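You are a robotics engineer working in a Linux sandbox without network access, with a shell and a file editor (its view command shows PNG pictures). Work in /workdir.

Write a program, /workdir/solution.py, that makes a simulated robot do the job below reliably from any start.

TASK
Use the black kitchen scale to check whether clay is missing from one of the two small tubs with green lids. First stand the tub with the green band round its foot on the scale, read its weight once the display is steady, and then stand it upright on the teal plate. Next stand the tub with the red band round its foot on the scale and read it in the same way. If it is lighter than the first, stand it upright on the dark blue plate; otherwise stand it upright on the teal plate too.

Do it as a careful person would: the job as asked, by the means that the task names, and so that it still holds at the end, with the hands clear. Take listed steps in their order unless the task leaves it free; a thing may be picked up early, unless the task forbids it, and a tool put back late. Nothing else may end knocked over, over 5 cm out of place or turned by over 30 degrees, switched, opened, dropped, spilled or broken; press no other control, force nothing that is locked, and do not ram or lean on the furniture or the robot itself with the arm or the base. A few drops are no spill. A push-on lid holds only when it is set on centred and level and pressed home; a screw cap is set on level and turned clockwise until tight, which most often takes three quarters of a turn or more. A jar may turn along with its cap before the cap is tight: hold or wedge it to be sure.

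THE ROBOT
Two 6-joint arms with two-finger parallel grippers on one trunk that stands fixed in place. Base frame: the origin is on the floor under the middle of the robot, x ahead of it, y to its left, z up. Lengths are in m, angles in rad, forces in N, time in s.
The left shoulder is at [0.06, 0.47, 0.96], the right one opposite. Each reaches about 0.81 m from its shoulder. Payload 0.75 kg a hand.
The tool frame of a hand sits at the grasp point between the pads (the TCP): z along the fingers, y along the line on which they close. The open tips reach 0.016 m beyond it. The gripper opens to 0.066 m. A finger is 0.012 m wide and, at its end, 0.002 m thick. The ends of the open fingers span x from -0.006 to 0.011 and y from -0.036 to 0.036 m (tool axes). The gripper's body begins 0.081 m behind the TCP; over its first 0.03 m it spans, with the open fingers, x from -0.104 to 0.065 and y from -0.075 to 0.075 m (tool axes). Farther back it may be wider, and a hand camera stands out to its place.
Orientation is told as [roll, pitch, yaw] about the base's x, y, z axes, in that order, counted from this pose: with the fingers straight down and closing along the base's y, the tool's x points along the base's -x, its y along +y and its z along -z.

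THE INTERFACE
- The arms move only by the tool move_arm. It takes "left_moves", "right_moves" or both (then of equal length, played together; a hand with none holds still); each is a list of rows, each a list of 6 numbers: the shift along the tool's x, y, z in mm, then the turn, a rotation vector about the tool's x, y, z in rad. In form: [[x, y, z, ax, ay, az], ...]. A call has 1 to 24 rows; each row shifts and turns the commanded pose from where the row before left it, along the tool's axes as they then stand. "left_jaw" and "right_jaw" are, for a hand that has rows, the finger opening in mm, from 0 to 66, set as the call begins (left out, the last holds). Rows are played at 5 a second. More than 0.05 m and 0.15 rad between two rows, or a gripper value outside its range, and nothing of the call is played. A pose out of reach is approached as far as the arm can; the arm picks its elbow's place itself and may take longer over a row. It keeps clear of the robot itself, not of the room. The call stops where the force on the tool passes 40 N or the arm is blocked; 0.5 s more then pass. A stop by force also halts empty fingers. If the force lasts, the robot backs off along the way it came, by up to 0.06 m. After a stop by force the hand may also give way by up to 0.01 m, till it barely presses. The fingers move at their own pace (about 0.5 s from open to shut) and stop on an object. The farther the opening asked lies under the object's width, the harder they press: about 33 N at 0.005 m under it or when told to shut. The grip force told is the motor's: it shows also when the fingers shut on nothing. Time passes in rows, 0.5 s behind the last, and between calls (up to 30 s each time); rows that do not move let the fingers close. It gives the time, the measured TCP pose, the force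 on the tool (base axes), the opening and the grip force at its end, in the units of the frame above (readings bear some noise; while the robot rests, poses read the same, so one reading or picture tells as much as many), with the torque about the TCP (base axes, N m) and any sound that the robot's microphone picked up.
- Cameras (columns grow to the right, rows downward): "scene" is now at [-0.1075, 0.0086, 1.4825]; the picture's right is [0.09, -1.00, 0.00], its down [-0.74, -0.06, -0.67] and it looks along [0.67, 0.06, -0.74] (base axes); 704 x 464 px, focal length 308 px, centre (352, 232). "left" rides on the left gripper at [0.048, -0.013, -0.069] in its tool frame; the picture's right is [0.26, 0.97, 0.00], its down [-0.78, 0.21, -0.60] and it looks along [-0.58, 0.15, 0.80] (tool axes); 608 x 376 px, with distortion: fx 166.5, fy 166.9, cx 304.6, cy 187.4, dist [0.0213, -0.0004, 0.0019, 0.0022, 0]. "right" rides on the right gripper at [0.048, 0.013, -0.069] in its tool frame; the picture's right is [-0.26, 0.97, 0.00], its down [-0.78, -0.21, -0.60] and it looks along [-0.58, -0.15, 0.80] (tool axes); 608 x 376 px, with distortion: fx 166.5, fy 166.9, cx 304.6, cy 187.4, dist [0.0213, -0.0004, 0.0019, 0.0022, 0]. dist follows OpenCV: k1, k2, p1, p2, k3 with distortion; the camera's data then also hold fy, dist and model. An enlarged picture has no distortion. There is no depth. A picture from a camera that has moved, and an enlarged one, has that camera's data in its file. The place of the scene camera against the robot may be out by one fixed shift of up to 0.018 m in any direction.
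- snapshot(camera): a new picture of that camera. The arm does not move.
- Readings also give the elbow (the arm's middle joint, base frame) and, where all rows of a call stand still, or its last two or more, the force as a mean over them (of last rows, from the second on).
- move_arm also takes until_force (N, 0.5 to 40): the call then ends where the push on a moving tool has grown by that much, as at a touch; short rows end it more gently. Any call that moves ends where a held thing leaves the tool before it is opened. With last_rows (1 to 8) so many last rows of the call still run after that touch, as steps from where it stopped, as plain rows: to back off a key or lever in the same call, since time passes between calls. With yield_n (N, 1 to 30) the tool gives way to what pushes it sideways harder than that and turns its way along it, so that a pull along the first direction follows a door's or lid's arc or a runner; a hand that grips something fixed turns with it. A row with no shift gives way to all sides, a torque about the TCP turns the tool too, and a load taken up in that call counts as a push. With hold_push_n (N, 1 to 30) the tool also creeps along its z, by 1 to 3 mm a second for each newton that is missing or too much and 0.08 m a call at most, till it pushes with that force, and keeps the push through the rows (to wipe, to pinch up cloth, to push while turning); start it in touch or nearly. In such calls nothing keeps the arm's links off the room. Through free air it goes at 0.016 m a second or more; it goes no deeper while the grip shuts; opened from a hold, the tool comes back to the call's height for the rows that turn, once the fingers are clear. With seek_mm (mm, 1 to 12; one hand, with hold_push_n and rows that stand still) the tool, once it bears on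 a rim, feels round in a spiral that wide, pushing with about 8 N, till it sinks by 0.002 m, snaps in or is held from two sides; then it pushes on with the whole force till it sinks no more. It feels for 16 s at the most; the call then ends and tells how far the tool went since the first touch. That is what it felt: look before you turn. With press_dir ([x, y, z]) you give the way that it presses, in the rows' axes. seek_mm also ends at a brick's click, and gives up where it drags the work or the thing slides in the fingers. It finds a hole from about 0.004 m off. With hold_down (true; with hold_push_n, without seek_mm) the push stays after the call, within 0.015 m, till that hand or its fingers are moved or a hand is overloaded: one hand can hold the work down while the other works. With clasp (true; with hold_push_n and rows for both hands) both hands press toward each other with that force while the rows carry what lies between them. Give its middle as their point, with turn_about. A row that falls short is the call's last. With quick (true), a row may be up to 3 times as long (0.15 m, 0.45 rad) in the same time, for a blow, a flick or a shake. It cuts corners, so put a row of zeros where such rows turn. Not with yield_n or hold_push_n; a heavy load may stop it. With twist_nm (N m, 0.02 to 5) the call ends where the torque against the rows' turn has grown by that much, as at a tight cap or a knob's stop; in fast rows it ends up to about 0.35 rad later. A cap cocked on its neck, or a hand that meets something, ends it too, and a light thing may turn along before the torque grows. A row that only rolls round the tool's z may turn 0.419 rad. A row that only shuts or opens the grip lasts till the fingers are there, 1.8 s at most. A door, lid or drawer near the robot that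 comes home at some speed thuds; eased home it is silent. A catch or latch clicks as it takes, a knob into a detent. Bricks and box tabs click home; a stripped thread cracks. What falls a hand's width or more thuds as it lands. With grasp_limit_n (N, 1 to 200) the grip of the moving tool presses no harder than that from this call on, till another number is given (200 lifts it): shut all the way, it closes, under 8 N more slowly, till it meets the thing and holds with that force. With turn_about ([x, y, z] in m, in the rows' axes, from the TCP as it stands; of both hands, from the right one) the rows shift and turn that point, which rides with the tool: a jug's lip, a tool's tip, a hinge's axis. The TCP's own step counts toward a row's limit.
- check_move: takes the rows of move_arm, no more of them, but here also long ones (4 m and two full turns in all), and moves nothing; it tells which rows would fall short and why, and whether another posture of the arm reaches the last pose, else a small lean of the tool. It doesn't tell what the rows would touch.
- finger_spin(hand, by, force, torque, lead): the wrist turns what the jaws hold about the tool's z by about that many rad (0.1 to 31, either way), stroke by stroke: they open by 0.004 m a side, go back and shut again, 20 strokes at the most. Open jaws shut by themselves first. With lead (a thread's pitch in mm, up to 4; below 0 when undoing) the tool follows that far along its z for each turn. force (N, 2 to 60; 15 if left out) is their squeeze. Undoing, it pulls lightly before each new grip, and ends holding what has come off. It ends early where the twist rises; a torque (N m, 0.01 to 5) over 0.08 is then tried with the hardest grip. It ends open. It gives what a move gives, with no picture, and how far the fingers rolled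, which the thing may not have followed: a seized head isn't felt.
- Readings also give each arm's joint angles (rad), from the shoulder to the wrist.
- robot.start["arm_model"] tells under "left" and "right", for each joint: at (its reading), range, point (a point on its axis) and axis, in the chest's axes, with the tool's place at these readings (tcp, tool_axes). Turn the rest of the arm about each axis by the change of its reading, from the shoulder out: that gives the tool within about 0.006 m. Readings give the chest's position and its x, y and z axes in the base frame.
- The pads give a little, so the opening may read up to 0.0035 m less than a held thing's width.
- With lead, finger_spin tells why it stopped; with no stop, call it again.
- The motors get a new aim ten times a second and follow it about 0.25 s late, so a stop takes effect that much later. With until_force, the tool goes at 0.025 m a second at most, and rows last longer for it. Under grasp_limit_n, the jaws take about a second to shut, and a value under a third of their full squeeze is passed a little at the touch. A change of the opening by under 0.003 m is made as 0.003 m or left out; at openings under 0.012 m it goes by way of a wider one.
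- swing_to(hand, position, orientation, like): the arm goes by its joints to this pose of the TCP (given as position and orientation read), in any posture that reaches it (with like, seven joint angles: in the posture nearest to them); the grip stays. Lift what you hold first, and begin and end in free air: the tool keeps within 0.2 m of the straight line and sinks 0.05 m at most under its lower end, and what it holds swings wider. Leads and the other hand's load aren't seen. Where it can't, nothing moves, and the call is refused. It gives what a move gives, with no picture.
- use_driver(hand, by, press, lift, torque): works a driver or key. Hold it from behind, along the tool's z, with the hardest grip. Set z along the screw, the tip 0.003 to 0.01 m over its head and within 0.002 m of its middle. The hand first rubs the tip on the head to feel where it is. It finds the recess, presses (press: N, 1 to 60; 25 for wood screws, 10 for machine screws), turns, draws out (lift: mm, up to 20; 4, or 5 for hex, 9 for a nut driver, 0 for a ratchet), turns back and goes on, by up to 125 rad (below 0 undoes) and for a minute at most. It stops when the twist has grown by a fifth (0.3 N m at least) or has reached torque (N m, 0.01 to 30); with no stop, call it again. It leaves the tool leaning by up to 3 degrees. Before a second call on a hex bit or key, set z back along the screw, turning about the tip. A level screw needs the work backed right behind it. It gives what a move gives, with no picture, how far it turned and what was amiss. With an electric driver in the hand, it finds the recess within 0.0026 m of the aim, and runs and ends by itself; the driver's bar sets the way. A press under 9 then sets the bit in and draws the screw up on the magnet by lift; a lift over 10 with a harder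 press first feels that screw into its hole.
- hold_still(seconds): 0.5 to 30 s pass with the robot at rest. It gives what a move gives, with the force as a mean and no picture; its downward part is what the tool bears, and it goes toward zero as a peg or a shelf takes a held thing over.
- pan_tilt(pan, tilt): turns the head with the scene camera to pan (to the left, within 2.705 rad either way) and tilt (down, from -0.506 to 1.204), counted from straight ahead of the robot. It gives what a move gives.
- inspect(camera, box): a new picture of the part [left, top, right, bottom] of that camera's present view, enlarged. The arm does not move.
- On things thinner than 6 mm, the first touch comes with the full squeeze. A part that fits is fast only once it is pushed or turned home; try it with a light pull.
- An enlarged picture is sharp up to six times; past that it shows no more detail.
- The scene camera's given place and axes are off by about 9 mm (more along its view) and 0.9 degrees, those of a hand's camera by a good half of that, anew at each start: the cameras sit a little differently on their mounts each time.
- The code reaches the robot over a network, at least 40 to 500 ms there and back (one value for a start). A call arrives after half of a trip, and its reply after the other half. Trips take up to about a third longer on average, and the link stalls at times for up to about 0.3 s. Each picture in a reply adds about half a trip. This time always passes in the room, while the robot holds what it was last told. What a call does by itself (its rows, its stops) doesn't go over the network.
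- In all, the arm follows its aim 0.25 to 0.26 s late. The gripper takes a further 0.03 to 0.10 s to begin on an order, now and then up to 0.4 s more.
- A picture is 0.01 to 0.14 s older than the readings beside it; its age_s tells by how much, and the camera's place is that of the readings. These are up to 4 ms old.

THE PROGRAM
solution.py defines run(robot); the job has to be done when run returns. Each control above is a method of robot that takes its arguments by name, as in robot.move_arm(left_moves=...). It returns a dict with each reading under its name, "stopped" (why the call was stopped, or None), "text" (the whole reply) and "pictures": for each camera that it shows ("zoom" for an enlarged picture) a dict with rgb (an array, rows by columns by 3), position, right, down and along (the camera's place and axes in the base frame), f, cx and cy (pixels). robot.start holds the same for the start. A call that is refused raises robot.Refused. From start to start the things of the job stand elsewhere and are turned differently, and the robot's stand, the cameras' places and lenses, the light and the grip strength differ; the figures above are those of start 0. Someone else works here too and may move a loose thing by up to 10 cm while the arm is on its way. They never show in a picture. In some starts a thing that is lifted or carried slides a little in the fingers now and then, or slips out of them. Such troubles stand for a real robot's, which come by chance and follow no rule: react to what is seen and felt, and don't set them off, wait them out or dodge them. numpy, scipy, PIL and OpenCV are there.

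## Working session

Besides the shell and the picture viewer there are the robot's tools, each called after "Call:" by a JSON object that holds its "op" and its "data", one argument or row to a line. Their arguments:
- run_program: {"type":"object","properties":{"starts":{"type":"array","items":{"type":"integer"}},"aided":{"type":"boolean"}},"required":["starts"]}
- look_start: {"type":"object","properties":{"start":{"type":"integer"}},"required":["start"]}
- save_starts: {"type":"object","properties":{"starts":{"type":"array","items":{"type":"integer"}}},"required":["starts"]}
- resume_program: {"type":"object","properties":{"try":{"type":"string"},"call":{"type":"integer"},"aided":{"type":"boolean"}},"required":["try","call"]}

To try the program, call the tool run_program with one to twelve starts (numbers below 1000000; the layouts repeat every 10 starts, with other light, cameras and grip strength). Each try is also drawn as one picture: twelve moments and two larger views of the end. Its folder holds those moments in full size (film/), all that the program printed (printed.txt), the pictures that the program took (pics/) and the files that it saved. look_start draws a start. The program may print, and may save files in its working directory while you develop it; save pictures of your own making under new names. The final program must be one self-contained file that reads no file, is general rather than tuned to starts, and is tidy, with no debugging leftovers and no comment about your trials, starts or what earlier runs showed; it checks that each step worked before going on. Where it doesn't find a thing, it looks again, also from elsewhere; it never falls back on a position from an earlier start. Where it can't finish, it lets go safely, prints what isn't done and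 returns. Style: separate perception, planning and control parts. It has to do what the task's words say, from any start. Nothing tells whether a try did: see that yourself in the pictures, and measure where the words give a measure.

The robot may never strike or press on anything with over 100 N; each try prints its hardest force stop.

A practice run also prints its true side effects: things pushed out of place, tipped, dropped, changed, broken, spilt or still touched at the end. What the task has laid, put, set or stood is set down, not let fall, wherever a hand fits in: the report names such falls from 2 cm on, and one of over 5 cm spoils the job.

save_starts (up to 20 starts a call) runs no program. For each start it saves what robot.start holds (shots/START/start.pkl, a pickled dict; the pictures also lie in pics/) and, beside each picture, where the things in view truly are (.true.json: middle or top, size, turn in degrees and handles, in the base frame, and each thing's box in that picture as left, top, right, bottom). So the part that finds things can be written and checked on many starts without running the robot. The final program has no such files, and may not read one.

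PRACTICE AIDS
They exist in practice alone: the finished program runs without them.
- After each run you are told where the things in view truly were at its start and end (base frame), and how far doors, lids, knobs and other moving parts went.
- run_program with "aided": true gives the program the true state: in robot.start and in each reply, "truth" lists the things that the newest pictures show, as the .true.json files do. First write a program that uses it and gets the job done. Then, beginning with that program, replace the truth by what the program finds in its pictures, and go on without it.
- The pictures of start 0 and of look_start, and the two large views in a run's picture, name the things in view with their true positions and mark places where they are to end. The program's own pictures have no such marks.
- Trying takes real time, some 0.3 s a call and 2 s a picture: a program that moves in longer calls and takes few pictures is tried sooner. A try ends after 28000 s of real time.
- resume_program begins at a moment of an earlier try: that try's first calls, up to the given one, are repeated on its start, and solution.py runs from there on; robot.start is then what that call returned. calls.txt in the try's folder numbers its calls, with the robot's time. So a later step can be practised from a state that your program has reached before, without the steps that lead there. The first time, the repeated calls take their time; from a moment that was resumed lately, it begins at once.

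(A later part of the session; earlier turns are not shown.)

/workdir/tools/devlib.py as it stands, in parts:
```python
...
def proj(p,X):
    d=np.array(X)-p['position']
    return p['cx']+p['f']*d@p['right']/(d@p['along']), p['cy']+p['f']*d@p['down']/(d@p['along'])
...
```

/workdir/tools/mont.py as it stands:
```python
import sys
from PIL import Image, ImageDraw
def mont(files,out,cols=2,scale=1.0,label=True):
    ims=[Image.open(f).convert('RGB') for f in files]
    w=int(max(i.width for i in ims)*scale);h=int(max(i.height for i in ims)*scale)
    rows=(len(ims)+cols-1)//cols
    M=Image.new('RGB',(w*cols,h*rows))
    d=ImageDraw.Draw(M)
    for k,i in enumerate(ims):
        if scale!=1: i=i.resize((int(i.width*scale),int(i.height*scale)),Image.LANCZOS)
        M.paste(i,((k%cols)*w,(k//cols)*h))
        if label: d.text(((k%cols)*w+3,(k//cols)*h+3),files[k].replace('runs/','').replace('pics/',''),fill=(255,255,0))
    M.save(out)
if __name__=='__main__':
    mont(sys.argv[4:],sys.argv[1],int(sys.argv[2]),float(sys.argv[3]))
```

```bash
cd /workdir; cat runs/004_start0/printed.txt | sed 's/gap 0.066 [0-9.]*//' | head -125; python3 tools/mont.py /tmp/a.png 2 1 $(ls runs/004_start0/pics/*.png | grep -v /000_)
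```

```text
J left t 2.6 at [0.3284 0.2349 1.0887] err [ 1.1 -1.2 -1.3] deg [0.42 0.55 0.24] F [7.6, -8.8, 6.9]  [0.723, -0.424, 0.0, 2.044, -0.005, 0.838, 0.009]
  hold left t 3.8 at [0.3285 0.2351 1.088 ] err [ 1.2 -1.  -2. ] deg [0.17 0.4  0.28] F [7.2, -8.7, 6.6]  
  hold left t 4.9 at [0.3284 0.2352 1.0878] err [ 1.1 -0.9 -2.2] deg [0.17 0.4  0.28] F [5.9, -7.5, 6.1]  
  hold left t 6.0 at [0.3284 0.2354 1.0876] err [ 1.1 -0.7 -2.4] deg [0.17 0.4  0.28] F [5.7, -7.6, 5.6]  
J left t 7.5 at [0.3276 0.2366 0.9979] err [0.3 0.5 7.9] deg [-0.73 -0.57  0.13] F [0.4, -1.1, 7.6]  [0.717, -0.374, 0.0, 2.327, 0.002, 0.475, 0.0]
  hold left t 8.7 at [0.3275 0.2367 0.9964] err [0.2 0.6 6.4] deg [-0.62 -0.51  0.17] F [0.2, -0.5, 7.9]  
  hold left t 9.8 at [0.3274 0.2368 0.996 ] err [0.1 0.7 6. ] deg [-0.62 -0.51  0.17] F [0.2, -1.0, 7.0]  
  hold left t 10.9 at [0.327  0.2369 0.9957] err [-0.3  0.8  5.7] deg [-0.55 -0.43  0.17] F [0.4, 0.3, 7.1]  
  hold left t 14.6 at [0.3269 0.2372 0.9948] err [-0.4  1.1  4.8] deg [-0.48 -0.48  0.24] F [-1.1, 0.4, 4.3]  
  hold left t 18.2 at [0.3268 0.2372 0.9944] err [-0.5  1.1  4.4] deg [-0.47 -0.41  0.2 ] F [-0.6, 1.1, 3.1]  
 left t 19.5 at [0.3281 0.237  1.0318] err [ 0.8  0.9 -8.2] deg [0.46 0.67 0.43] F [-0.3, -0.4, -9.5]  
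  hold left t 20.6 at [0.328  0.2368 1.0331] err [ 0.7  0.7 -6.9] deg [0.43 0.7  0.4 ] F [0.1, -0.9, -9.4]  
  hold left t 21.7 at [0.3281 0.2366 1.0336] err [ 0.8  0.5 -6.4] deg [0.36 0.61 0.4 ] F [1.1, -0.6, -9.0]  
  hold left t 22.9 at [0.3283 0.2364 1.0341] err [ 1.   0.3 -5.9] deg [0.36 0.61 0.4 ] F [1.0, -2.2, -7.7]  
 left t 24.7 at [0.3277 0.2363 0.9964] err [0.4 0.2 6.4] deg [-0.73 -0.57  0.13] F [-0.7, -2.3, 8.2]  
  hold left t 25.9 at [0.3275 0.2364 0.9958] err [0.2 0.3 5.8] deg [-0.65 -0.48  0.13] F [-0.3, -1.0, 7.0]  
  hold left t 27.0 at [0.3274 0.2366 0.9954] err [0.1 0.5 5.4] deg [-0.65 -0.49  0.24] F [-1.7, -1.1, 7.3]  
  hold left t 28.1 at [0.3276 0.2367 0.9951] err [0.3 0.6 5.1] deg [-0.62 -0.44  0.24] F [-2.0, -0.2, 6.5]  
 left t 29.0 at [0.328  0.2362 0.9917] err [0.7 0.1 6.7] deg [-0.7  -0.6   0.28] F [2.1, -0.5, 7.3]  
 left t 29.8 at [0.3276 0.2366 0.9869] err [0.3 0.5 6.9] deg [-0.7  -0.6   0.17] F [-0.3, -2.8, 8.5]  
 left t 30.7 at [0.3282 0.2361 0.9815] err [0.9 0.  6.5] deg [-0.66 -0.63  0.15] F [1.8, -0.9, 8.3]  
 left t 31.5 at [0.3284 0.236  0.9768] err [ 1.1 -0.1  6.8] deg [-0.66 -0.63  0.15] F [1.6, -1.2, 8.7]  
 left t 32.4 at [0.3276 0.2364 0.9716] err [0.3 0.3 6.6] deg [-0.66 -0.63  0.15] F [1.2, -0.2, 7.9]  
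 left t 33.2 at [0.3282 0.2363 0.9666] err [0.9 0.2 6.6] deg [-0.7  -0.6   0.28] F [1.5, 0.2, 8.3]  
 left t 34.3 at [0.3271 0.237  0.9656] err [-0.2  0.9  2.6] deg [-0.51 -0.38  0.28] F [0.6, 1.9, -2.4]  
 left t 35.1 at [0.3262 0.2376 0.9641] err [-1.1  1.5 -1.9] deg [-0.13  0.12  0.24] F [-0.8, -0.3, -5.5]  
 left t 36.0 at [0.3247 0.239  0.9632] err [-2.6  2.9 -5.8] deg [0.36 0.61 0.28] F [-1.7, 0.1, -9.9]  
 left t 36.8 at [0.3252 0.2387 0.9646] err [-2.1  2.6 -7.4] deg [0.43 0.7  0.28] F [-1.0, -1.0, -10.5]  
 left t 37.7 at [0.3252 0.2387 0.968 ] err [-2.1  2.6 -7. ] deg [0.47 0.74 0.28] F [0.0, -0.3, -10.8]  
 left t 38.5 at [0.3255 0.2384 0.9708] err [-1.8  2.3 -7.2] deg [0.47 0.74 0.4 ] F [-0.7, -0.7, -11.6]  
 left t 39.4 at [0.3278 0.2364 0.9752] err [-2.5  2.9 -2.8] deg [0.09 0.31 0.28] F [-3.9, 5.5, -6.7]  
 left t 40.2 at [0.3309 0.2337 0.9779] err [-2.4  2.9 -0.1] deg [-0.2   0.03  0.24] F [-8.2, 8.3, -2.3]  
 left t 41.1 at [0.3333 0.2314 0.9767] err [-3.1  3.2 -1.3] deg [-0.05  0.21  0.24] F [-8.2, 7.7, -1.8]  
 left t 41.9 at [0.336  0.2289 0.9768] err [-3.4  3.3 -1.2] deg [-0.05  0.21  0.24] F [-9.8, 6.6, -1.5]  
 left t 42.8 at [0.3391 0.2263 0.9769] err [-3.3  3.4 -1.1] deg [-0.05  0.21  0.24] F [-9.4, 7.3, -0.7]  
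 left t 43.6 at [0.3424 0.2232 0.9773] err [-3.   2.9 -0.7] deg [-0.05  0.21  0.24] F [-9.8, 7.5, -2.0]  
 left t 44.5 at [0.3427 0.223  0.9772] err [ 0.3  0.1 -0.8] deg [-0.05  0.21  0.24] F [3.0, -2.8, -0.4]  
 left t 45.3 at [0.3412 0.2248 0.976 ] err [ 1.8 -0.8 -2. ] deg [-0.01  0.25  0.24] F [9.7, -8.3, 0.0]  
 left t 46.1 at [0.3381 0.2275 0.9761] err [ 1.7 -0.7 -1.9] deg [-0.01  0.25  0.24] F [10.4, -8.3, 1.0]  
 left t 47.1 at [0.3357 0.2297 0.9773] err [ 2.4 -1.1 -0.7] deg [-0.09  0.09  0.28] F [9.9, -8.9, -1.2]  
 left t 47.9 at [0.3328 0.2321 0.977 ] err [ 2.5 -1.4 -1. ] deg [-0.09  0.09  0.28] F [10.9, -7.2, -1.5]  
 left t 48.8 at [0.3295 0.235  0.9775] err [ 2.2 -1.1 -0.5] deg [-0.17  0.01  0.28] F [11.5, -6.9, -1.3]  
 left t 50.8 at [0.3278 0.2366 1.1205] err [ 0.5  0.5 -7.5] deg [0.4  0.73 0.25] F [1.5, 0.7, -9.6]  
J left t 53.6 at [0.4779 0.0152 1.0496] err [-2.1  3.2 -0.4] deg [0.01 0.25 0.52] F [-16.0, 18.3, -8.2]  [0.829, 0.473, 0.0, 1.087, -0.007, 0.887, 0.014]
  hold left t 54.7 at [0.4777 0.0149 1.0497] err [-2.3  2.9 -0.3] deg [0.09 0.08 0.38] F [-9.4, 11.1, -4.1]  
  hold left t 55.9 at [0.4777 0.0147 1.0498] err [-2.3  2.7 -0.2] deg [0.09 0.08 0.38] F [-9.5, 10.5, -3.2]  
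J left t 57.1 at [0.4785 0.0127 0.9878] err [-1.5  0.7  7.8] deg [-0.37 -0.34  0.09] F [3.9, -2.5, 7.1]  [0.831, 0.497, 0.0, 1.258, -0.005, 0.679, 0.005]
  hold left t 58.2 at [0.4786 0.0128 0.987 ] err [-1.4  0.8  7. ] deg [-0.37 -0.34  0.09] F [2.7, -2.8, 6.9]  
  hold left t 59.4 at [0.4785 0.0125 0.9855] err [-1.5  0.5  5.5] deg [-0.29 -0.27  0.09] F [-0.5, 0.5, 4.3]  
 left t 60.4 at [0.478  0.0133 0.985 ] err [-2.   1.3  1. ] deg [-0.16 -0.15  0.09] F [-9.0, 10.3, -1.3]  
 left t 61.3 at [0.4782 0.0131 0.9874] err [-1.8  1.1 -0.6] deg [0.05 0.04 0.09] F [-14.2, 15.9, -4.6]  
 left t 62.1 at [0.4777 0.0136 0.988 ] err [-2.3  1.6 -4. ] deg [0.36 0.21 0.17] F [-12.6, 13.2, -6.9]  
 left t 63.0 at [0.4782 0.014  0.9903] err [-1.8  2.  -5.7] deg [0.44 0.29 0.17] F [-11.4, 11.6, -5.7]  
 left t 63.8 at [0.479  0.0133 0.9951] err [-1.   1.3 -4.9] deg [0.44 0.29 0.17] F [-10.2, 10.7, -5.2]  
 left t 64.7 at [0.4789 0.0134 0.997 ] err [-1.1  1.4 -7. ] deg [0.57 0.4  0.11] F [-11.1, 10.3, -7.1]  
 left t 65.5 at [0.4792 0.013  0.9975] err [-0.8  1.  -2.5] deg [0.44 0.29 0.17] F [1.5, -2.0, 1.9]  
 left t 66.4 at [0.4802 0.0121 0.998 ] err [0.2 0.1 2. ] deg [ 0.06 -0.06  0.17] F [6.7, -6.6, 6.0]  
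 left t 67.2 at [0.4797 0.0123 0.9942] err [-0.3  0.3  2.2] deg [-0.02 -0.14  0.17] F [4.6, -5.5, 5.7]  
 left t 68.1 at [0.4801 0.0118 0.9933] err [ 0.1 -0.2  5.3] deg [-0.23 -0.33  0.17] F [3.5, -4.4, 6.9]  
 left t 68.9 at [0.48   0.0121 0.9907] err [0.  0.1 6.7] deg [-0.23 -0.33  0.17] F [3.1, -4.2, 6.8]  
 left t 69.8 at [0.4795 0.0126 0.9863] err [-0.5  0.6  6.3] deg [-0.32 -0.41  0.17] F [3.0, -4.5, 6.1]  
 left t 70.6 at [0.4798 0.0121 0.9833] err [-0.2  0.1  7.3] deg [-0.32 -0.41  0.05] F [3.3, -3.9, 7.3]  
 left t 71.5 at [0.4796 0.0125 0.9791] err [-0.4  0.5  7.1] deg [-0.32 -0.41  0.05] F [2.3, -4.0, 7.6]  
 left t 73.1 at [0.4802 0.0133 1.0798] err [  0.2   1.3 -12.2] deg [0.87 0.68 0.28] F [-8.3, 9.5, -10.1]  
J left t 77.0 at [0.3516 0.45   1.0809] err [1.6 0.  0.9] deg [-0.67 -0.25 -0.07] F [9.7, -1.6, 4.9]  [0.058, -0.609, 0.0, 2.166, 0.021, 0.97, -0.016]
  hold left t 78.1 at [0.35   0.4511 1.0802] err [0.  1.1 0.2] deg [-0.74  0.15  0.04] F [8.6, -0.5, 2.7]  
  hold left t 79.2 at [0.3498 0.4511 1.08  ] err [-0.2  1.1  0. ] deg [-0.74  0.15  0.04] F [7.3, -1.4, 2.9]  
J left t 80.7 at [0.3499 0.45   0.9866] err [-0.1  0.   6.6] deg [-0.59 -0.49  0.05] F [-0.2, 1.3, 7.9]  [0.061, -0.562, 0.0, 2.459, 0.019, 0.625, -0.016]
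  hold left t 81.8 at [0.3495 0.45   0.9851] err [-0.5  0.   5.1] deg [-0.59 -0.49  0.05] F [0.3, 1.3, 7.4]  
  hold left t 83.0 at [0.3493 0.45   0.9847] err [-0.7  0.   4.7] deg [-0.59 -0.37  0.05] F [0.0, 1.3, 8.0]  
J right t 86.3 at [ 0.3343 -0.1702  1.0852] err [ 1.5  1.5 -4.8] deg [-0.48  0.68 -0.32] F [7.6, 11.7, 5.3]  [0.831, -0.258, 0.0, 1.913, -0.002, 0.803, 0.007]
  hold right t 87.5 at [ 0.3347 -0.1707  1.0849] err [ 1.9  1.  -5.1] deg [-0.36  0.63 -0.17] F [6.4, 9.8, 5.3]  
  hold right t 88.6 at [ 0.3346 -0.171   1.085 ] err [ 1.8  0.7 -5. ] deg [-0.36  0.63 -0.17] F [6.8, 9.6, 4.1]  
  hold right t 89.7 at [ 0.3346 -0.1711  1.085 ] err [ 1.8  0.6 -5. ] deg [-0.36  0.63 -0.17] F [5.9, 6.1, 2.4]  
J right t 91.2 at [ 0.3345 -0.1719  0.9981] err [ 1.7 -0.2  8.1] deg [ 0.79 -0.49 -0.32] F [0.0, -0.2, 6.4]  [0.826, -0.202, 0.0, 2.173, 0.005, 0.457, -0.003]
  hold right t 92.3 at [ 0.3344 -0.172   0.9963] err [ 1.6 -0.3  6.3] deg [ 0.79 -0.49 -0.32] F [0.8, -0.9, 6.2]  
  hold right t 93.5 at [ 0.3342 -0.172   0.996 ] err [ 1.4 -0.3  6. ] deg [ 0.79 -0.49 -0.32] F [0.4, -1.0, 5.3]  
  hold right t 94.6 at [ 0.3342 -0.172   0.996 ] err [ 1.4 -0.3  6. ] deg [ 0.73 -0.38 -0.28] F [-0.8, -0.1, 5.5]  
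  hold right t 98.2 at [ 0.3338 -0.1722  0.9949] err [ 1.  -0.5  4.9] deg [ 0.73 -0.38 -0.17] F [-1.2, -1.9, 4.0]  
  hold right t 101.8 at [ 0.3336 -0.1721  0.9944] err [ 0.8 -0.4  4.4] deg [ 0.65 -0.3  -0.17] F [-0.5, -2.0, 3.6]  
 right t 103.1 at [ 0.3325 -0.1727  1.0283] err [ -0.3  -1.  -11.7] deg [-0.57  0.83 -0.17] F [1.9, 0.9, -8.4]  
  hold right t 104.2 at [ 0.3324 -0.1726  1.0295] err [ -0.4  -0.9 -10.5] deg [-0.66  0.9  -0.17] F [2.7, 2.2, -7.9]  
  hold right t 105.4 at [ 0.3325 -0.1724  1.03  ] err [ -0.3  -0.7 -10. ] deg [-0.57  0.83 -0.17] F [2.3, 2.0, -8.0]  
  hold right t 106.5 at [ 0.3326 -0.1724  1.0304] err [-0.2 -0.7 -9.6] deg [-0.57  0.83 -0.06] F [2.4, 1.2, -6.7]  
 right t 108.4 at [ 0.3338 -0.1718  0.9959] err [ 1.  -0.1  5.9] deg [ 0.71 -0.24 -0.32] F [0.3, 0.3, 6.8]  
  hold right t 109.5 at [ 0.3338 -0.1718  0.9955] err [ 1.  -0.1  5.5] deg [ 0.71 -0.24 -0.32] F [-0.1, 0.1, 6.7]  
  hold right t 110.7 at [ 0.3336 -0.1717  0.9951] err [ 0.8 -0.   5.1] deg [ 0.71 -0.24 -0.32] F [-0.7, 0.0, 6.0]  
  hold right t 111.8 at [ 0.3335 -0.1717  0.9948] err [ 0.7 -0.   4.8] deg [ 0.71 -0.24 -0.32] F [-0.8, 0.1, 4.4]  
 right t 112.7 at [ 0.3331 -0.1718  0.991 ] err [ 0.3 -0.1  6. ] deg [ 0.79 -0.31 -0.09] F [0.4, 0.3, 6.9]  
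 right t 113.5 at [ 0.3329 -0.1721  0.9852] err [ 0.1 -0.4  5.2] deg [ 0.79 -0.31 -0.09] F [1.4, 0.3, 7.0]  
 right t 114.3 at [ 0.3329 -0.172   0.9806] err [ 0.1 -0.3  5.6] deg [ 0.71 -0.24 -0.09] F [-1.8, 1.2, 7.2]  
 right t 115.2 at [ 0.3333 -0.1715  0.976 ] err [0.5 0.2 6. ] deg [ 0.79 -0.31 -0.09] F [-1.0, 0.2, 7.0]  
 right t 116.0 at [ 0.3337 -0.1713  0.9709] err [0.9 0.4 5.9] deg [ 0.79 -0.31 -0.09] F [-0.4, 0.6, 7.3]  
 right t 116.9 at [ 0.334  -0.171   0.9654] err [1.2 0.7 5.4] deg [ 0.71 -0.24 -0.21] F [0.1, 1.5, 6.5]  
 right t 117.9 at [ 0.3334 -0.1717  0.9647] err [ 0.6 -0.   1.7] deg [ 0.44 -0.11 -0.17] F [1.3, -1.9, -0.7]  
 right t 118.8 at [ 0.3321 -0.1729  0.9629] err [-0.7 -1.2 -3.1] deg [-0.07  0.36 -0.17] F [-0.8, -0.5, -4.5]  
 right t 119.6 at [ 0.3312 -0.1736  0.9626] err [-1.6 -1.9 -6.4] deg [-0.45  0.71 -0.17] F [-0.7, -0.6, -8.3]  
 right t 120.5 at [ 0.3318 -0.173   0.9643] err [-1.  -1.3 -7.7] deg [-0.47  0.85 -0.1 ] F [0.7, 0.5, -8.9]  
 right t 121.3 at [ 0.3313 -0.1733  0.9656] err [-1.5 -1.6 -9.4] deg [-0.6   0.97 -0.15] F [1.1, 1.3, -8.6]  
 right t 122.2 at [ 0.3312 -0.1734  0.9686] err [-1.6 -1.7 -9.4] deg [-0.71  1.01 -0.08] F [0.7, 3.1, -10.5]  
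 right t 123.0 at [ 0.3339 -0.1707  0.974 ] err [-1.6 -2.  -4. ] deg [-0.15  0.44 -0.11] F [-2.4, -4.1, -6.1]  
 right t 123.9 at [ 0.3365 -0.1678  0.9795] err [-1.7 -2.   1.5] deg [ 0.44 -0.11 -0.11] F [-6.2, -7.2, -3.5]  
 right t 124.8 at [ 0.3392 -0.1646  0.9801] err [-1.7 -1.8  2.1] deg [ 0.44 -0.11 -0.11] F [-6.3, -9.1, -2.5]  
 right t 125.6 at [ 0.3423 -0.1613  0.9802] err [-1.3 -1.4  2.2] deg [ 0.44 -0.11 -0.11] F [-6.3, -8.6, -1.8]  
 right t 126.4 at [ 0.3452 -0.1584  0.9805] err [-1.1 -1.5  2.5] deg [ 0.44 -0.11 -0.11] F [-7.3, -8.7, -2.9]  
 right t 127.3 at [ 0.3476 -0.1557  0.981 ] err [-1.4 -1.8  3. ] deg [ 0.52 -0.18 -0.05] F [-6.6, -10.1, -1.6]  
 right t 128.1 at [ 0.3477 -0.1555  0.9802] err [1.4 1.4 2.2] deg [ 0.44 -0.1  -0.05] F [4.3, 4.4, 2.9]  
 right t 129.1 at [ 0.3444 -0.159   0.9736] err [ 0.8  0.9 -4.4] deg [-0.28  0.56 -0.11] F [9.0, 9.9, -2.0]  
 right t 129.9 at [ 0.3415 -0.1619  0.9725] err [ 0.6  0.9 -5.5] deg [-0.3   0.7  -0.04] F [8.4, 10.7, -0.6]  
 right t 130.8 at [ 0.3387 -0.165   0.9722] err [ 0.5  0.8 -5.8] deg [-0.34  0.74 -0.04] F [8.3, 11.8, 0.4]  
 right t 131.6 at [ 0.3358 -0.1683  0.9725] err [ 0.3  0.4 -5.5] deg [-0.34  0.74 -0.04] F [10.6, 10.8, 0.0]  
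 right t 132.5 at [ 0.3333 -0.171   0.9733] err [ 0.5  0.7 -4.7] deg [-0.3   0.7  -0.04] F [8.4, 10.1, -1.1]  
 right t 134.6 at [ 0.3329 -0.171   1.1173] err [  0.1   0.7 -10.7] deg [-0.56  0.93  0.07] F [1.0, 0.9, -7.7]  
J right t 137.2 at [0.4802 0.0623 1.0545] err [0.2 0.3 4.5] deg [ 0.19  0.07 -0.28] F [-14.8, -18.7, -6.5]  [0.904, 0.85, 0.0, 0.403, -0.003, 1.189, 0.007]
  hold right t 138.4 at [0.4806 0.0633 1.0548] err [0.6 1.3 4.8] deg [ 0.3  -0.07 -0.32] F [-9.1, -12.0, -3.3]  
  hold right t 139.5 at [0.4806 0.0633 1.0546] err [0.6 1.3 4.6] deg [ 0.26 -0.04 -0.32] F [-8.5, -11.0, -2.8]  
J right t 140.8 at [0.4792 0.0615 0.9565] err [ -0.8  -0.5 -23.5] deg [-1.83  1.57 -0.36] F [21.0, 25.2, 1.7]  [0.904, 0.792, 0.0, 0.824, -0.003, 0.871, 0.009]
  hold right t 141.9 at [0.4791 0.0614 0.9566] err [ -0.9  -0.6 -23.4] deg [-1.77  1.47 -0.34] F [19.7, 25.6, 1.8]  
  hold right t 143.0 at [0.479  0.0614 0.9569] err [ -1.   -0.6 -23.1] deg [-1.77  1.47 -0.34] F [18.3, 23.8, 1.0]  
 right t 144.1 at [0.4792 0.0617 0.9605] err [ -0.8  -0.3 -23.5] deg [-1.68  1.39 -0.34] F [-1.1, -2.1, -8.6]  
 right t 144.9 at [0.4789 0.0614 0.9635] err [ -1.1  -0.6 -24.5] deg [-1.77  1.47 -0.34] F [-0.9, -2.0, -7.9]  
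 right t 145.8 at [0.4797 0.0622 0.9706] err [ -0.3   0.2 -21.4] deg [-1.52  1.32 -0.36] F [-3.9, -3.9, -7.0]  
 right t 146.6 at [0.48   0.0624 0.9761] err [  0.    0.4 -19.9] deg [-1.43  1.25 -0.24] F [-4.7, -5.1, -7.1]  
 right t 147.5 at [0.4801 0.0626 0.9809] err [  0.1   0.6 -19.1] deg [-1.34  1.18 -0.24] F [-4.8, -4.7, -6.9]  
 right t 148.3 at [0.4798 0.0621 0.9836] err [ -0.2   0.1 -20.4] deg [-1.43  1.25 -0.24] F [-4.7, -4.2, -6.9]  
```

View /tmp/a.png

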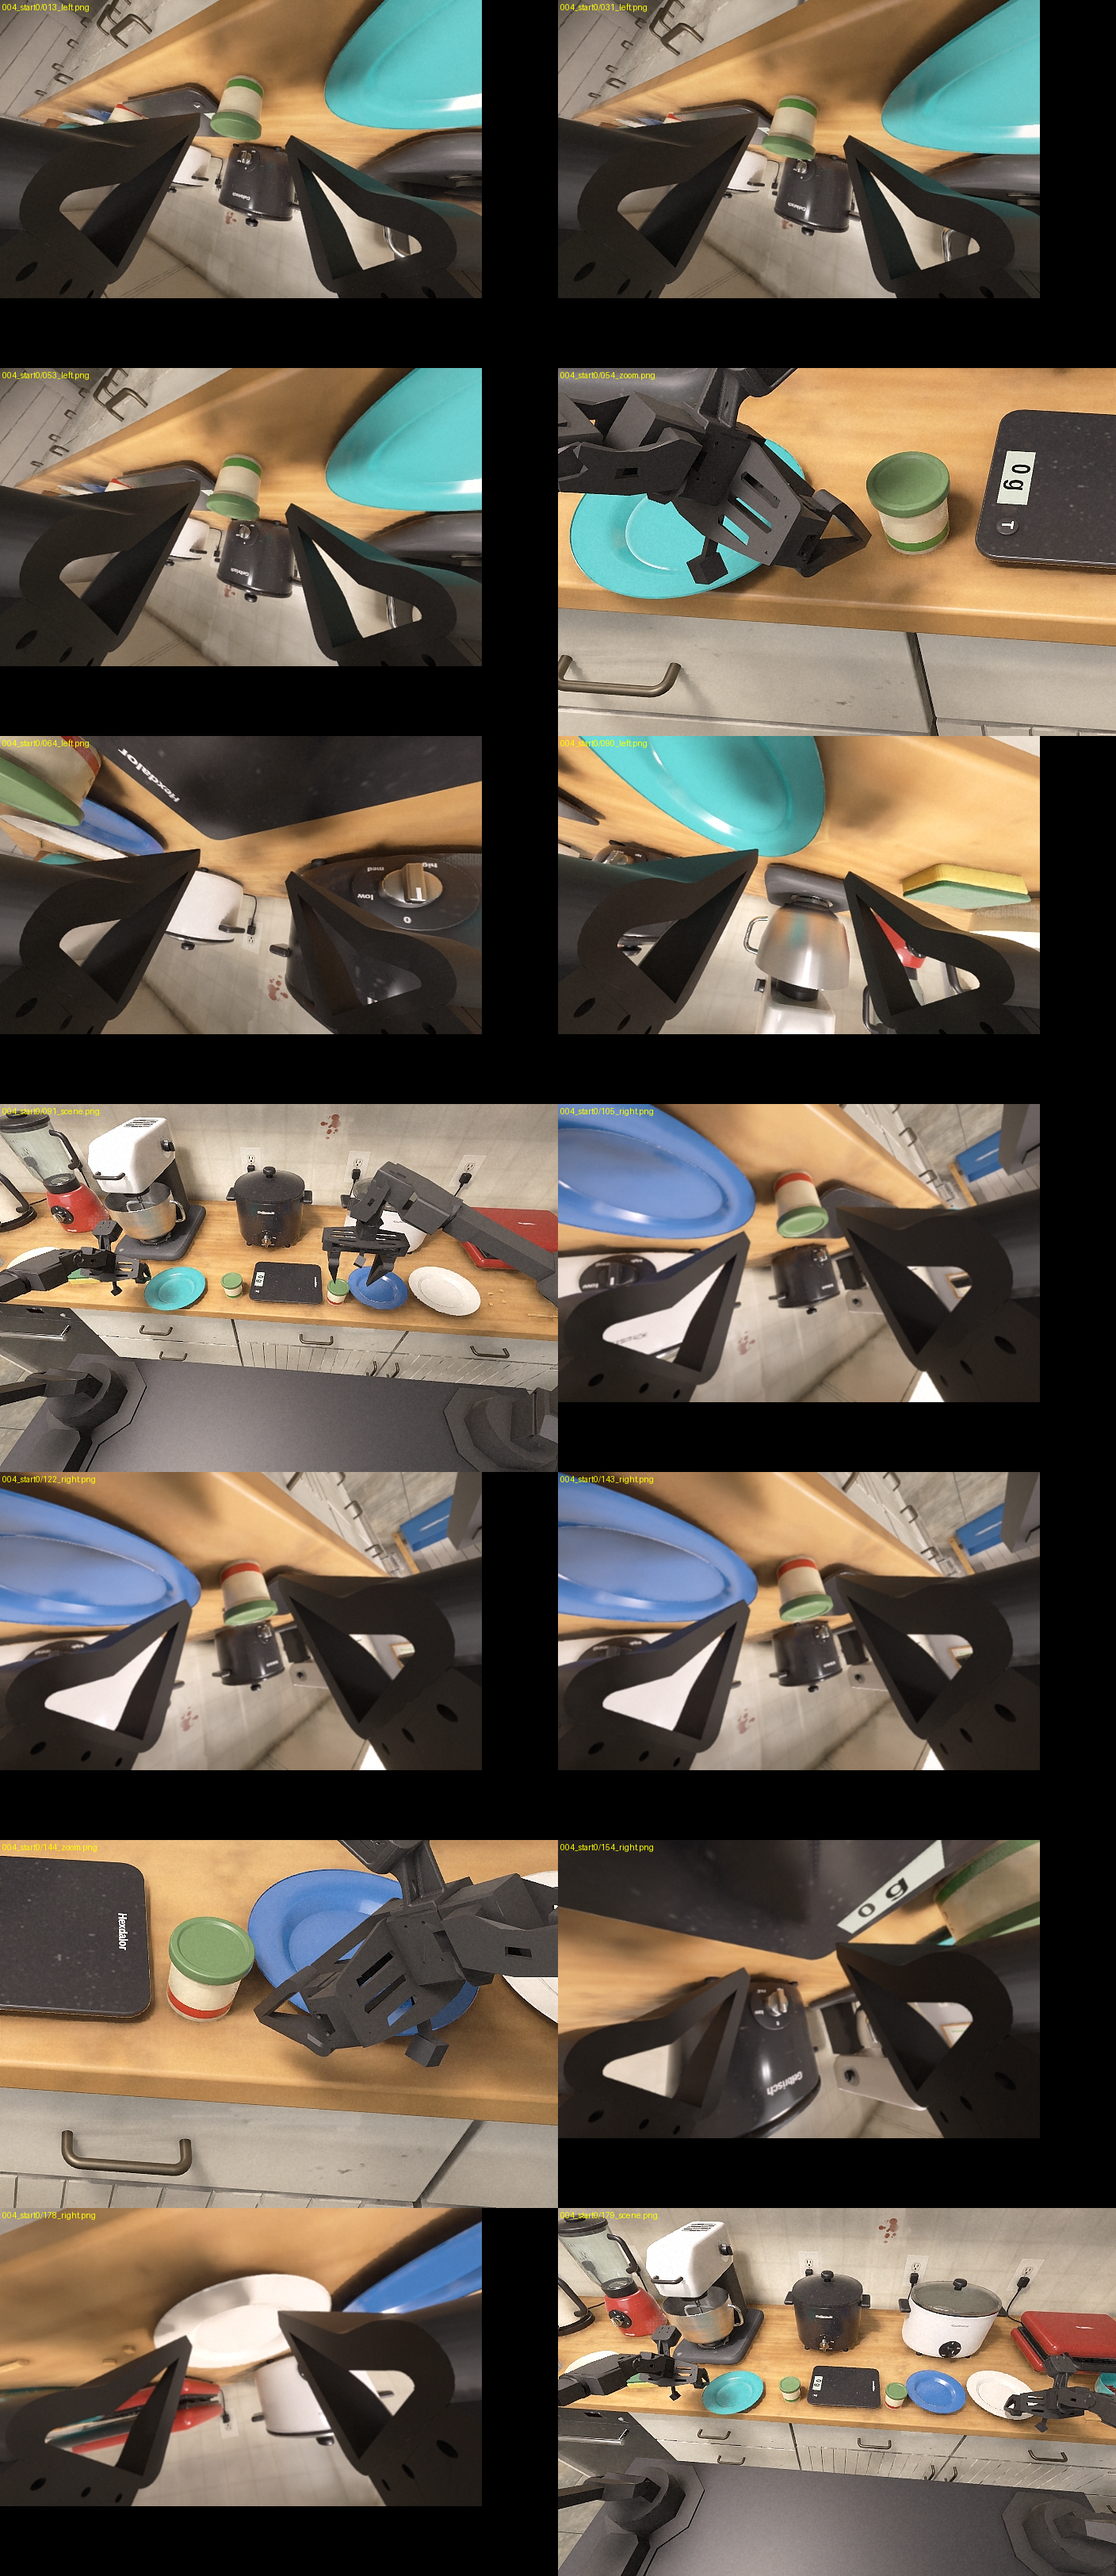

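```bash
cd /workdir; cat > tools/pic.py <<'E'
import json,numpy as np,cv2
def load(path):
    p=json.load(open(path.replace('.png','.json')))
    for k in ('position','right','down','along','dist'):
        if k in p:p[k]=np.array(p[k],float)
    p['rgb']=cv2.imread(path)[:,:,::-1].copy()
    return p
def project(p,X):
    d=np.atleast_2d(X)-p['position']
    z=d@p['along'];x=d@p['right']/z;y=d@p['down']/z
    if 'dist' in p:
        k1,k2,p1,p2,k3=p['dist'];r=x*x+y*y;g=1+k1*r+k2*r*r
        x,y=x*g+2*p1*x*y+p2*(r+2*x*x),y*g+p1*(r+2*y*y)+2*p2*x*y
    return np.stack([p['cx']+p['f']*x,p['cy']+p.get('fy',p['f'])*y],1)
def onplane(p,uv,z):
    uv=np.atleast_2d(uv).astype(float)
    d=p['along']+np.outer((uv[:,0]-p['cx'])/p['f'],p['right'])+np.outer((uv[:,1]-p['cy'])/p['f'],p['down'])
    return p['position']+d*((z-p['position'][2])/d[:,2])[:,None]
def rectify(p,x0,x1,y0,y1,z,res):
    xs=np.arange(x1,x0,-res);ys=np.arange(y1,y0,-res)
    X,Y=np.meshgrid(xs,ys,indexing='ij')
    uv=project(p,np.stack([X.ravel(),Y.ravel(),np.full(X.size,z)],1)).astype(np.float32)
    return cv2.remap(p['rgb'],uv[:,0].reshape(X.shape),uv[:,1].reshape(X.shape),cv2.INTER_CUBIC)
E
cat > /tmp/g.py <<'E'
import sys;sys.path.insert(0,'tools')
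from pic import *
from scipy.optimize import least_squares
np.set_printoptions(precision=4,suppress=True)
# fit lid silhouette + band in zooms
def circ(c,r,z,n=180):
    a=np.linspace(0,2*np.pi,n,endpoint=False)
    return np.stack([c[0]+r*np.cos(a),c[1]+r*np.sin(a),np.full(n,c[2]+z)],1)
outs=[]
for f,box in [('runs/002_start0/pics/002_zoom.png',(250,100,440,330)),('runs/002_start0/pics/005_zoom.png',(270,100,470,330)),('runs/004_start0/pics/054_zoom.png',(370,90,520,250))]:
    p=load(f);im=cv2.GaussianBlur(p['rgb'].astype(np.float32),(0,0),0.8)
    g=(im[...,1]-np.maximum(im[...,0],im[...,2]))/(im[...,1]+10)
    m=(g>0.02).astype(np.uint8);mm=np.zeros_like(m);mm[box[1]:box[3],box[0]:box[2]]=1;m*=mm
    n,l,st,ce=cv2.connectedComponentsWithStats(m);k=1+np.argmax(st[1:,4])
    c=max(cv2.findContours((l==k).astype(np.uint8),cv2.RETR_EXTERNAL,cv2.CHAIN_APPROX_NONE)[0],key=len)[:,0].astype(np.float32)
    def res(q):
        pts=np.vstack([project(p,circ(q[:3],0.032,0.051)),project(p,circ(q[:3],0.032,0.0585)),project(p,circ(q[:3],0.030,0.061))])
        h=cv2.convexHull(pts.astype(np.float32))
        return [cv2.pointPolygonTest(h,(float(a),float(b)),True)-0.5 for a,b in c[::3]]
    q0=onplane(p,ce[k],0.957)[0]-[0,0,0.057]
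    r=least_squares(res,q0,diff_step=2e-4,loss='soft_l1',f_scale=0.5);q=r.x;print(q,np.median(np.abs(r.fun)))
    S=4;big=cv2.resize(p['rgb'],None,fx=S,fy=S,interpolation=cv2.INTER_CUBIC)
    for rr,z in [(0.032,0.051),(0.030,0.061),(0.0245,0),(0.025,0.004),(0.0255,0.014),(0.028,0.05)]:
        for u in project(p,circ(q,rr,z,72)): cv2.circle(big,tuple(np.round((u+0.5)*S).astype(int).tolist()),1,(255,0,255),-1)
    o=big[box[1]*S:box[3]*S,box[0]*S:box[2]*S];outs.append(cv2.resize(o,(int(o.shape[1]*800/o.shape[0]),800)))
cv2.imwrite('/tmp/a.png',np.hstack(outs)[:,:,::-1])
p=load('runs/002_start0/pics/003_zoom.png');a=rectify(p,0.27,0.49,0.26,0.48,q[2]+0.022,0.00025);b=rectify(p,0.27,0.49,0.26,0.48,q[2]+0.008,0.00025)
p=load('runs/002_start0/pics/001_zoom.png');c=rectify(p,0.32,0.54,-0.04,0.18,q[2]+0.018,0.00025)
cv2.imwrite('/tmp/b.png',np.hstack([b[:880,:880],c[:880,:880]])[:,:,::-1])
E
python3 /tmp/g.py
```

```text
[0.3967 0.1978 0.8914] 0.36494796554343123
[ 0.399  -0.1254  0.89  ] 0.49853964540661666
[0.4027 0.1999 0.8851] 0.35697860606615417
```

View /tmp/a.png

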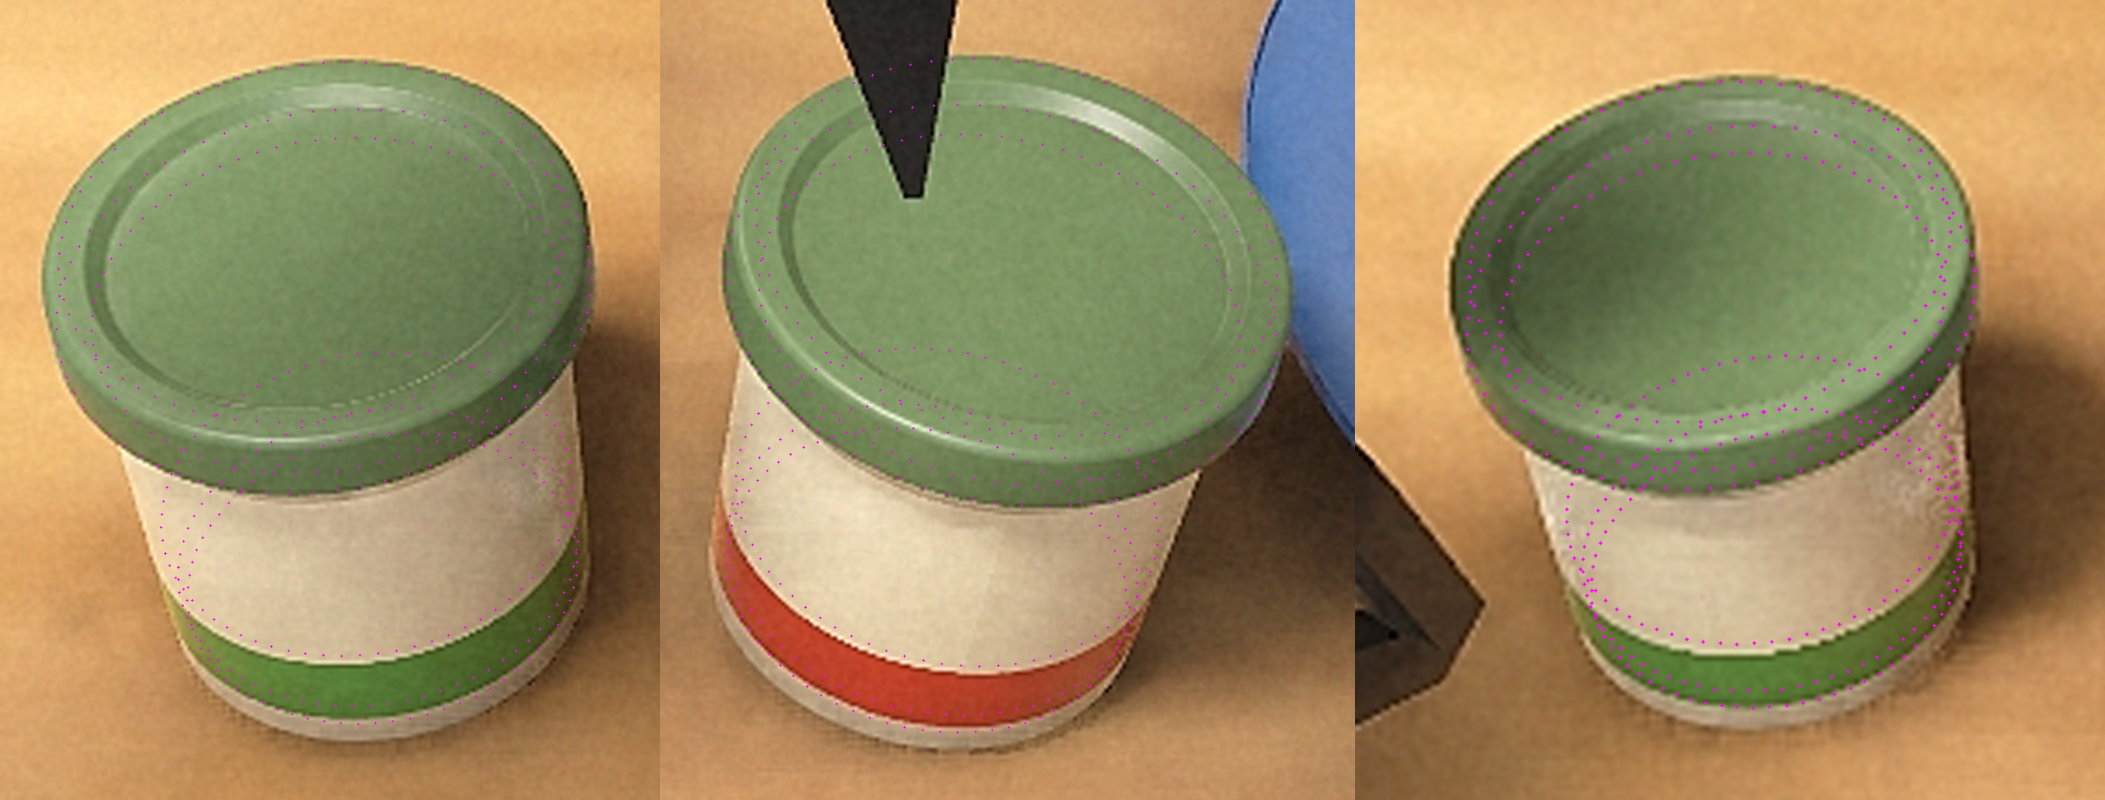

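View /tmp/b.png

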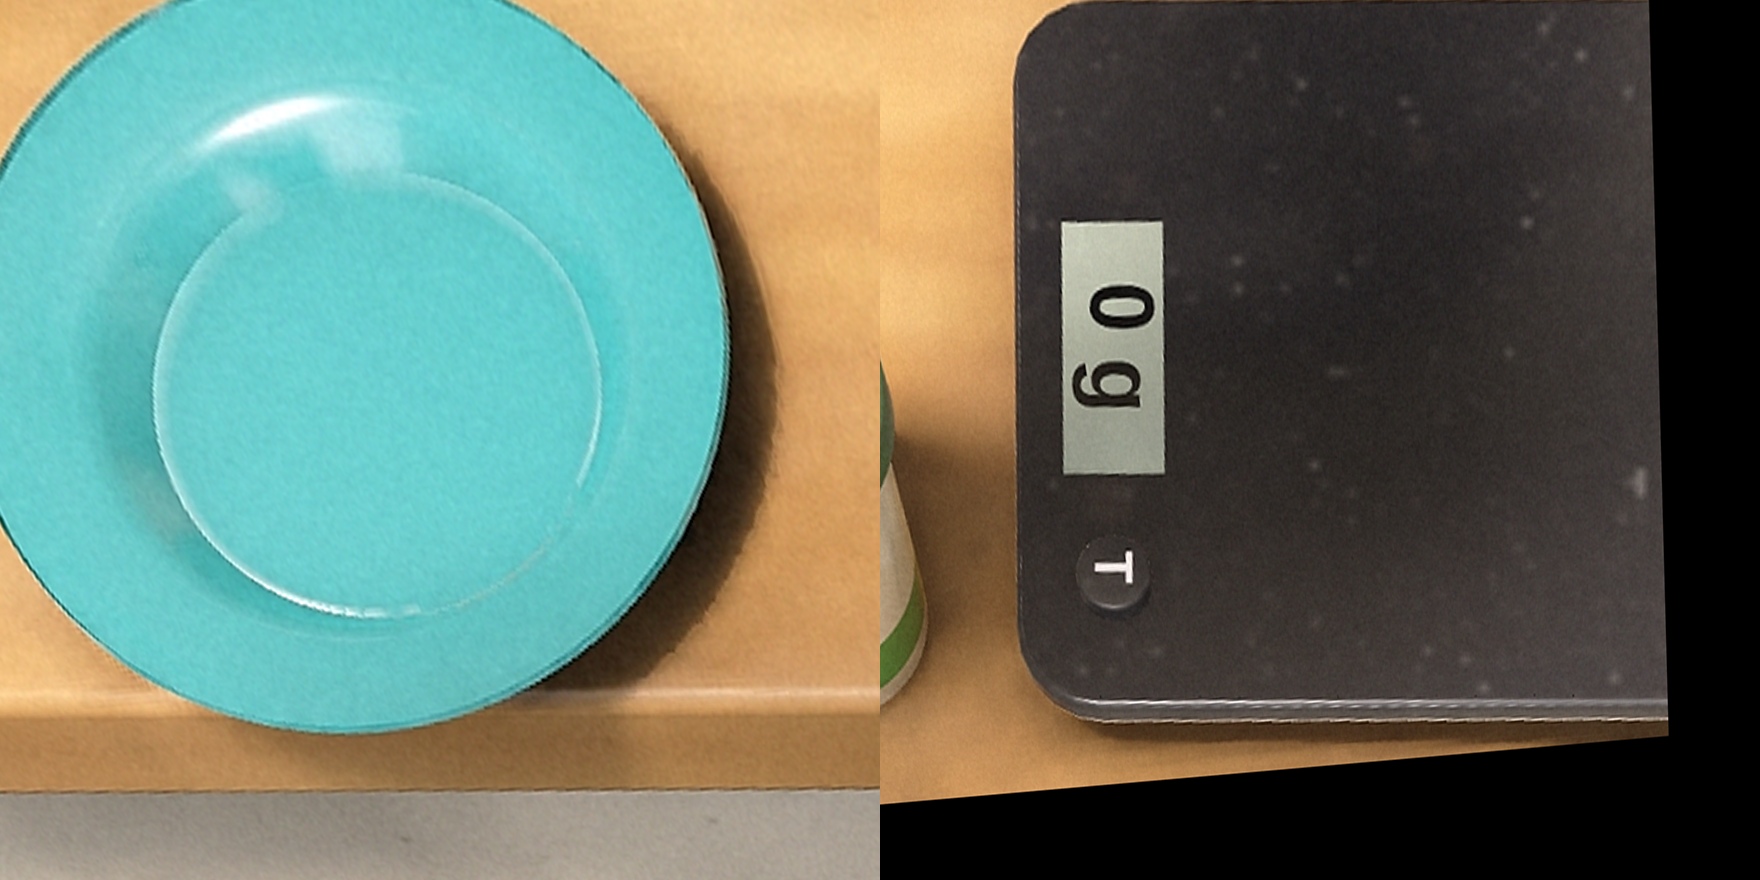

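Call:
{"op": "look_start", "data": {
  "start": 1
}}

```text
t: 0.0
left_position: [0.3271, 0.2618, 1.1089]
left_orientation: [0.007, 0.008, -0.002]
left_ft_force: [-0.4, -0.2, -0.1]
left_wrist_torque: [-0.01, -0.07, 0.0]
left_finger_gap: 0.0659
left_grasp_force: 0.0
left_joint angles: [0.663, -0.051, 0.0, 1.466, 0.002, 1.737, 0.661]
left_elbow: [0.0951, 0.443, 1.263]
right_position: [0.2818, -0.0696, 1.1075]
right_orientation: [-0.01, 0.007, 0.002]
right_ft_force: [0.4, 0.2, 0.4]
right_wrist_torque: [-0.04, 0.02, -0.01]
right_finger_gap: 0.0659
right_grasp_force: 0.1
right_joint angles: [1.065, 0.419, 0.0, 0.82, 0.002, 1.915, 1.063]
right_elbow: [0.1462, -0.3161, 1.2101]
chest position: [0.0001, 0.0, 0.96]
chest axes: [[1.0, 0.0, 0.0], [0.0, 1.0, 0.0], [0.0, 0.0, 1.0]]
head pan, tilt: [0.127, 0.995]
pictures: runs/005_start1/pics/000_scene.png, runs/005_start1/pics/000_right.png, runs/005_start1/pics/000_left.png
```

View /workdir/runs/005_start1/pics/000_scene.png

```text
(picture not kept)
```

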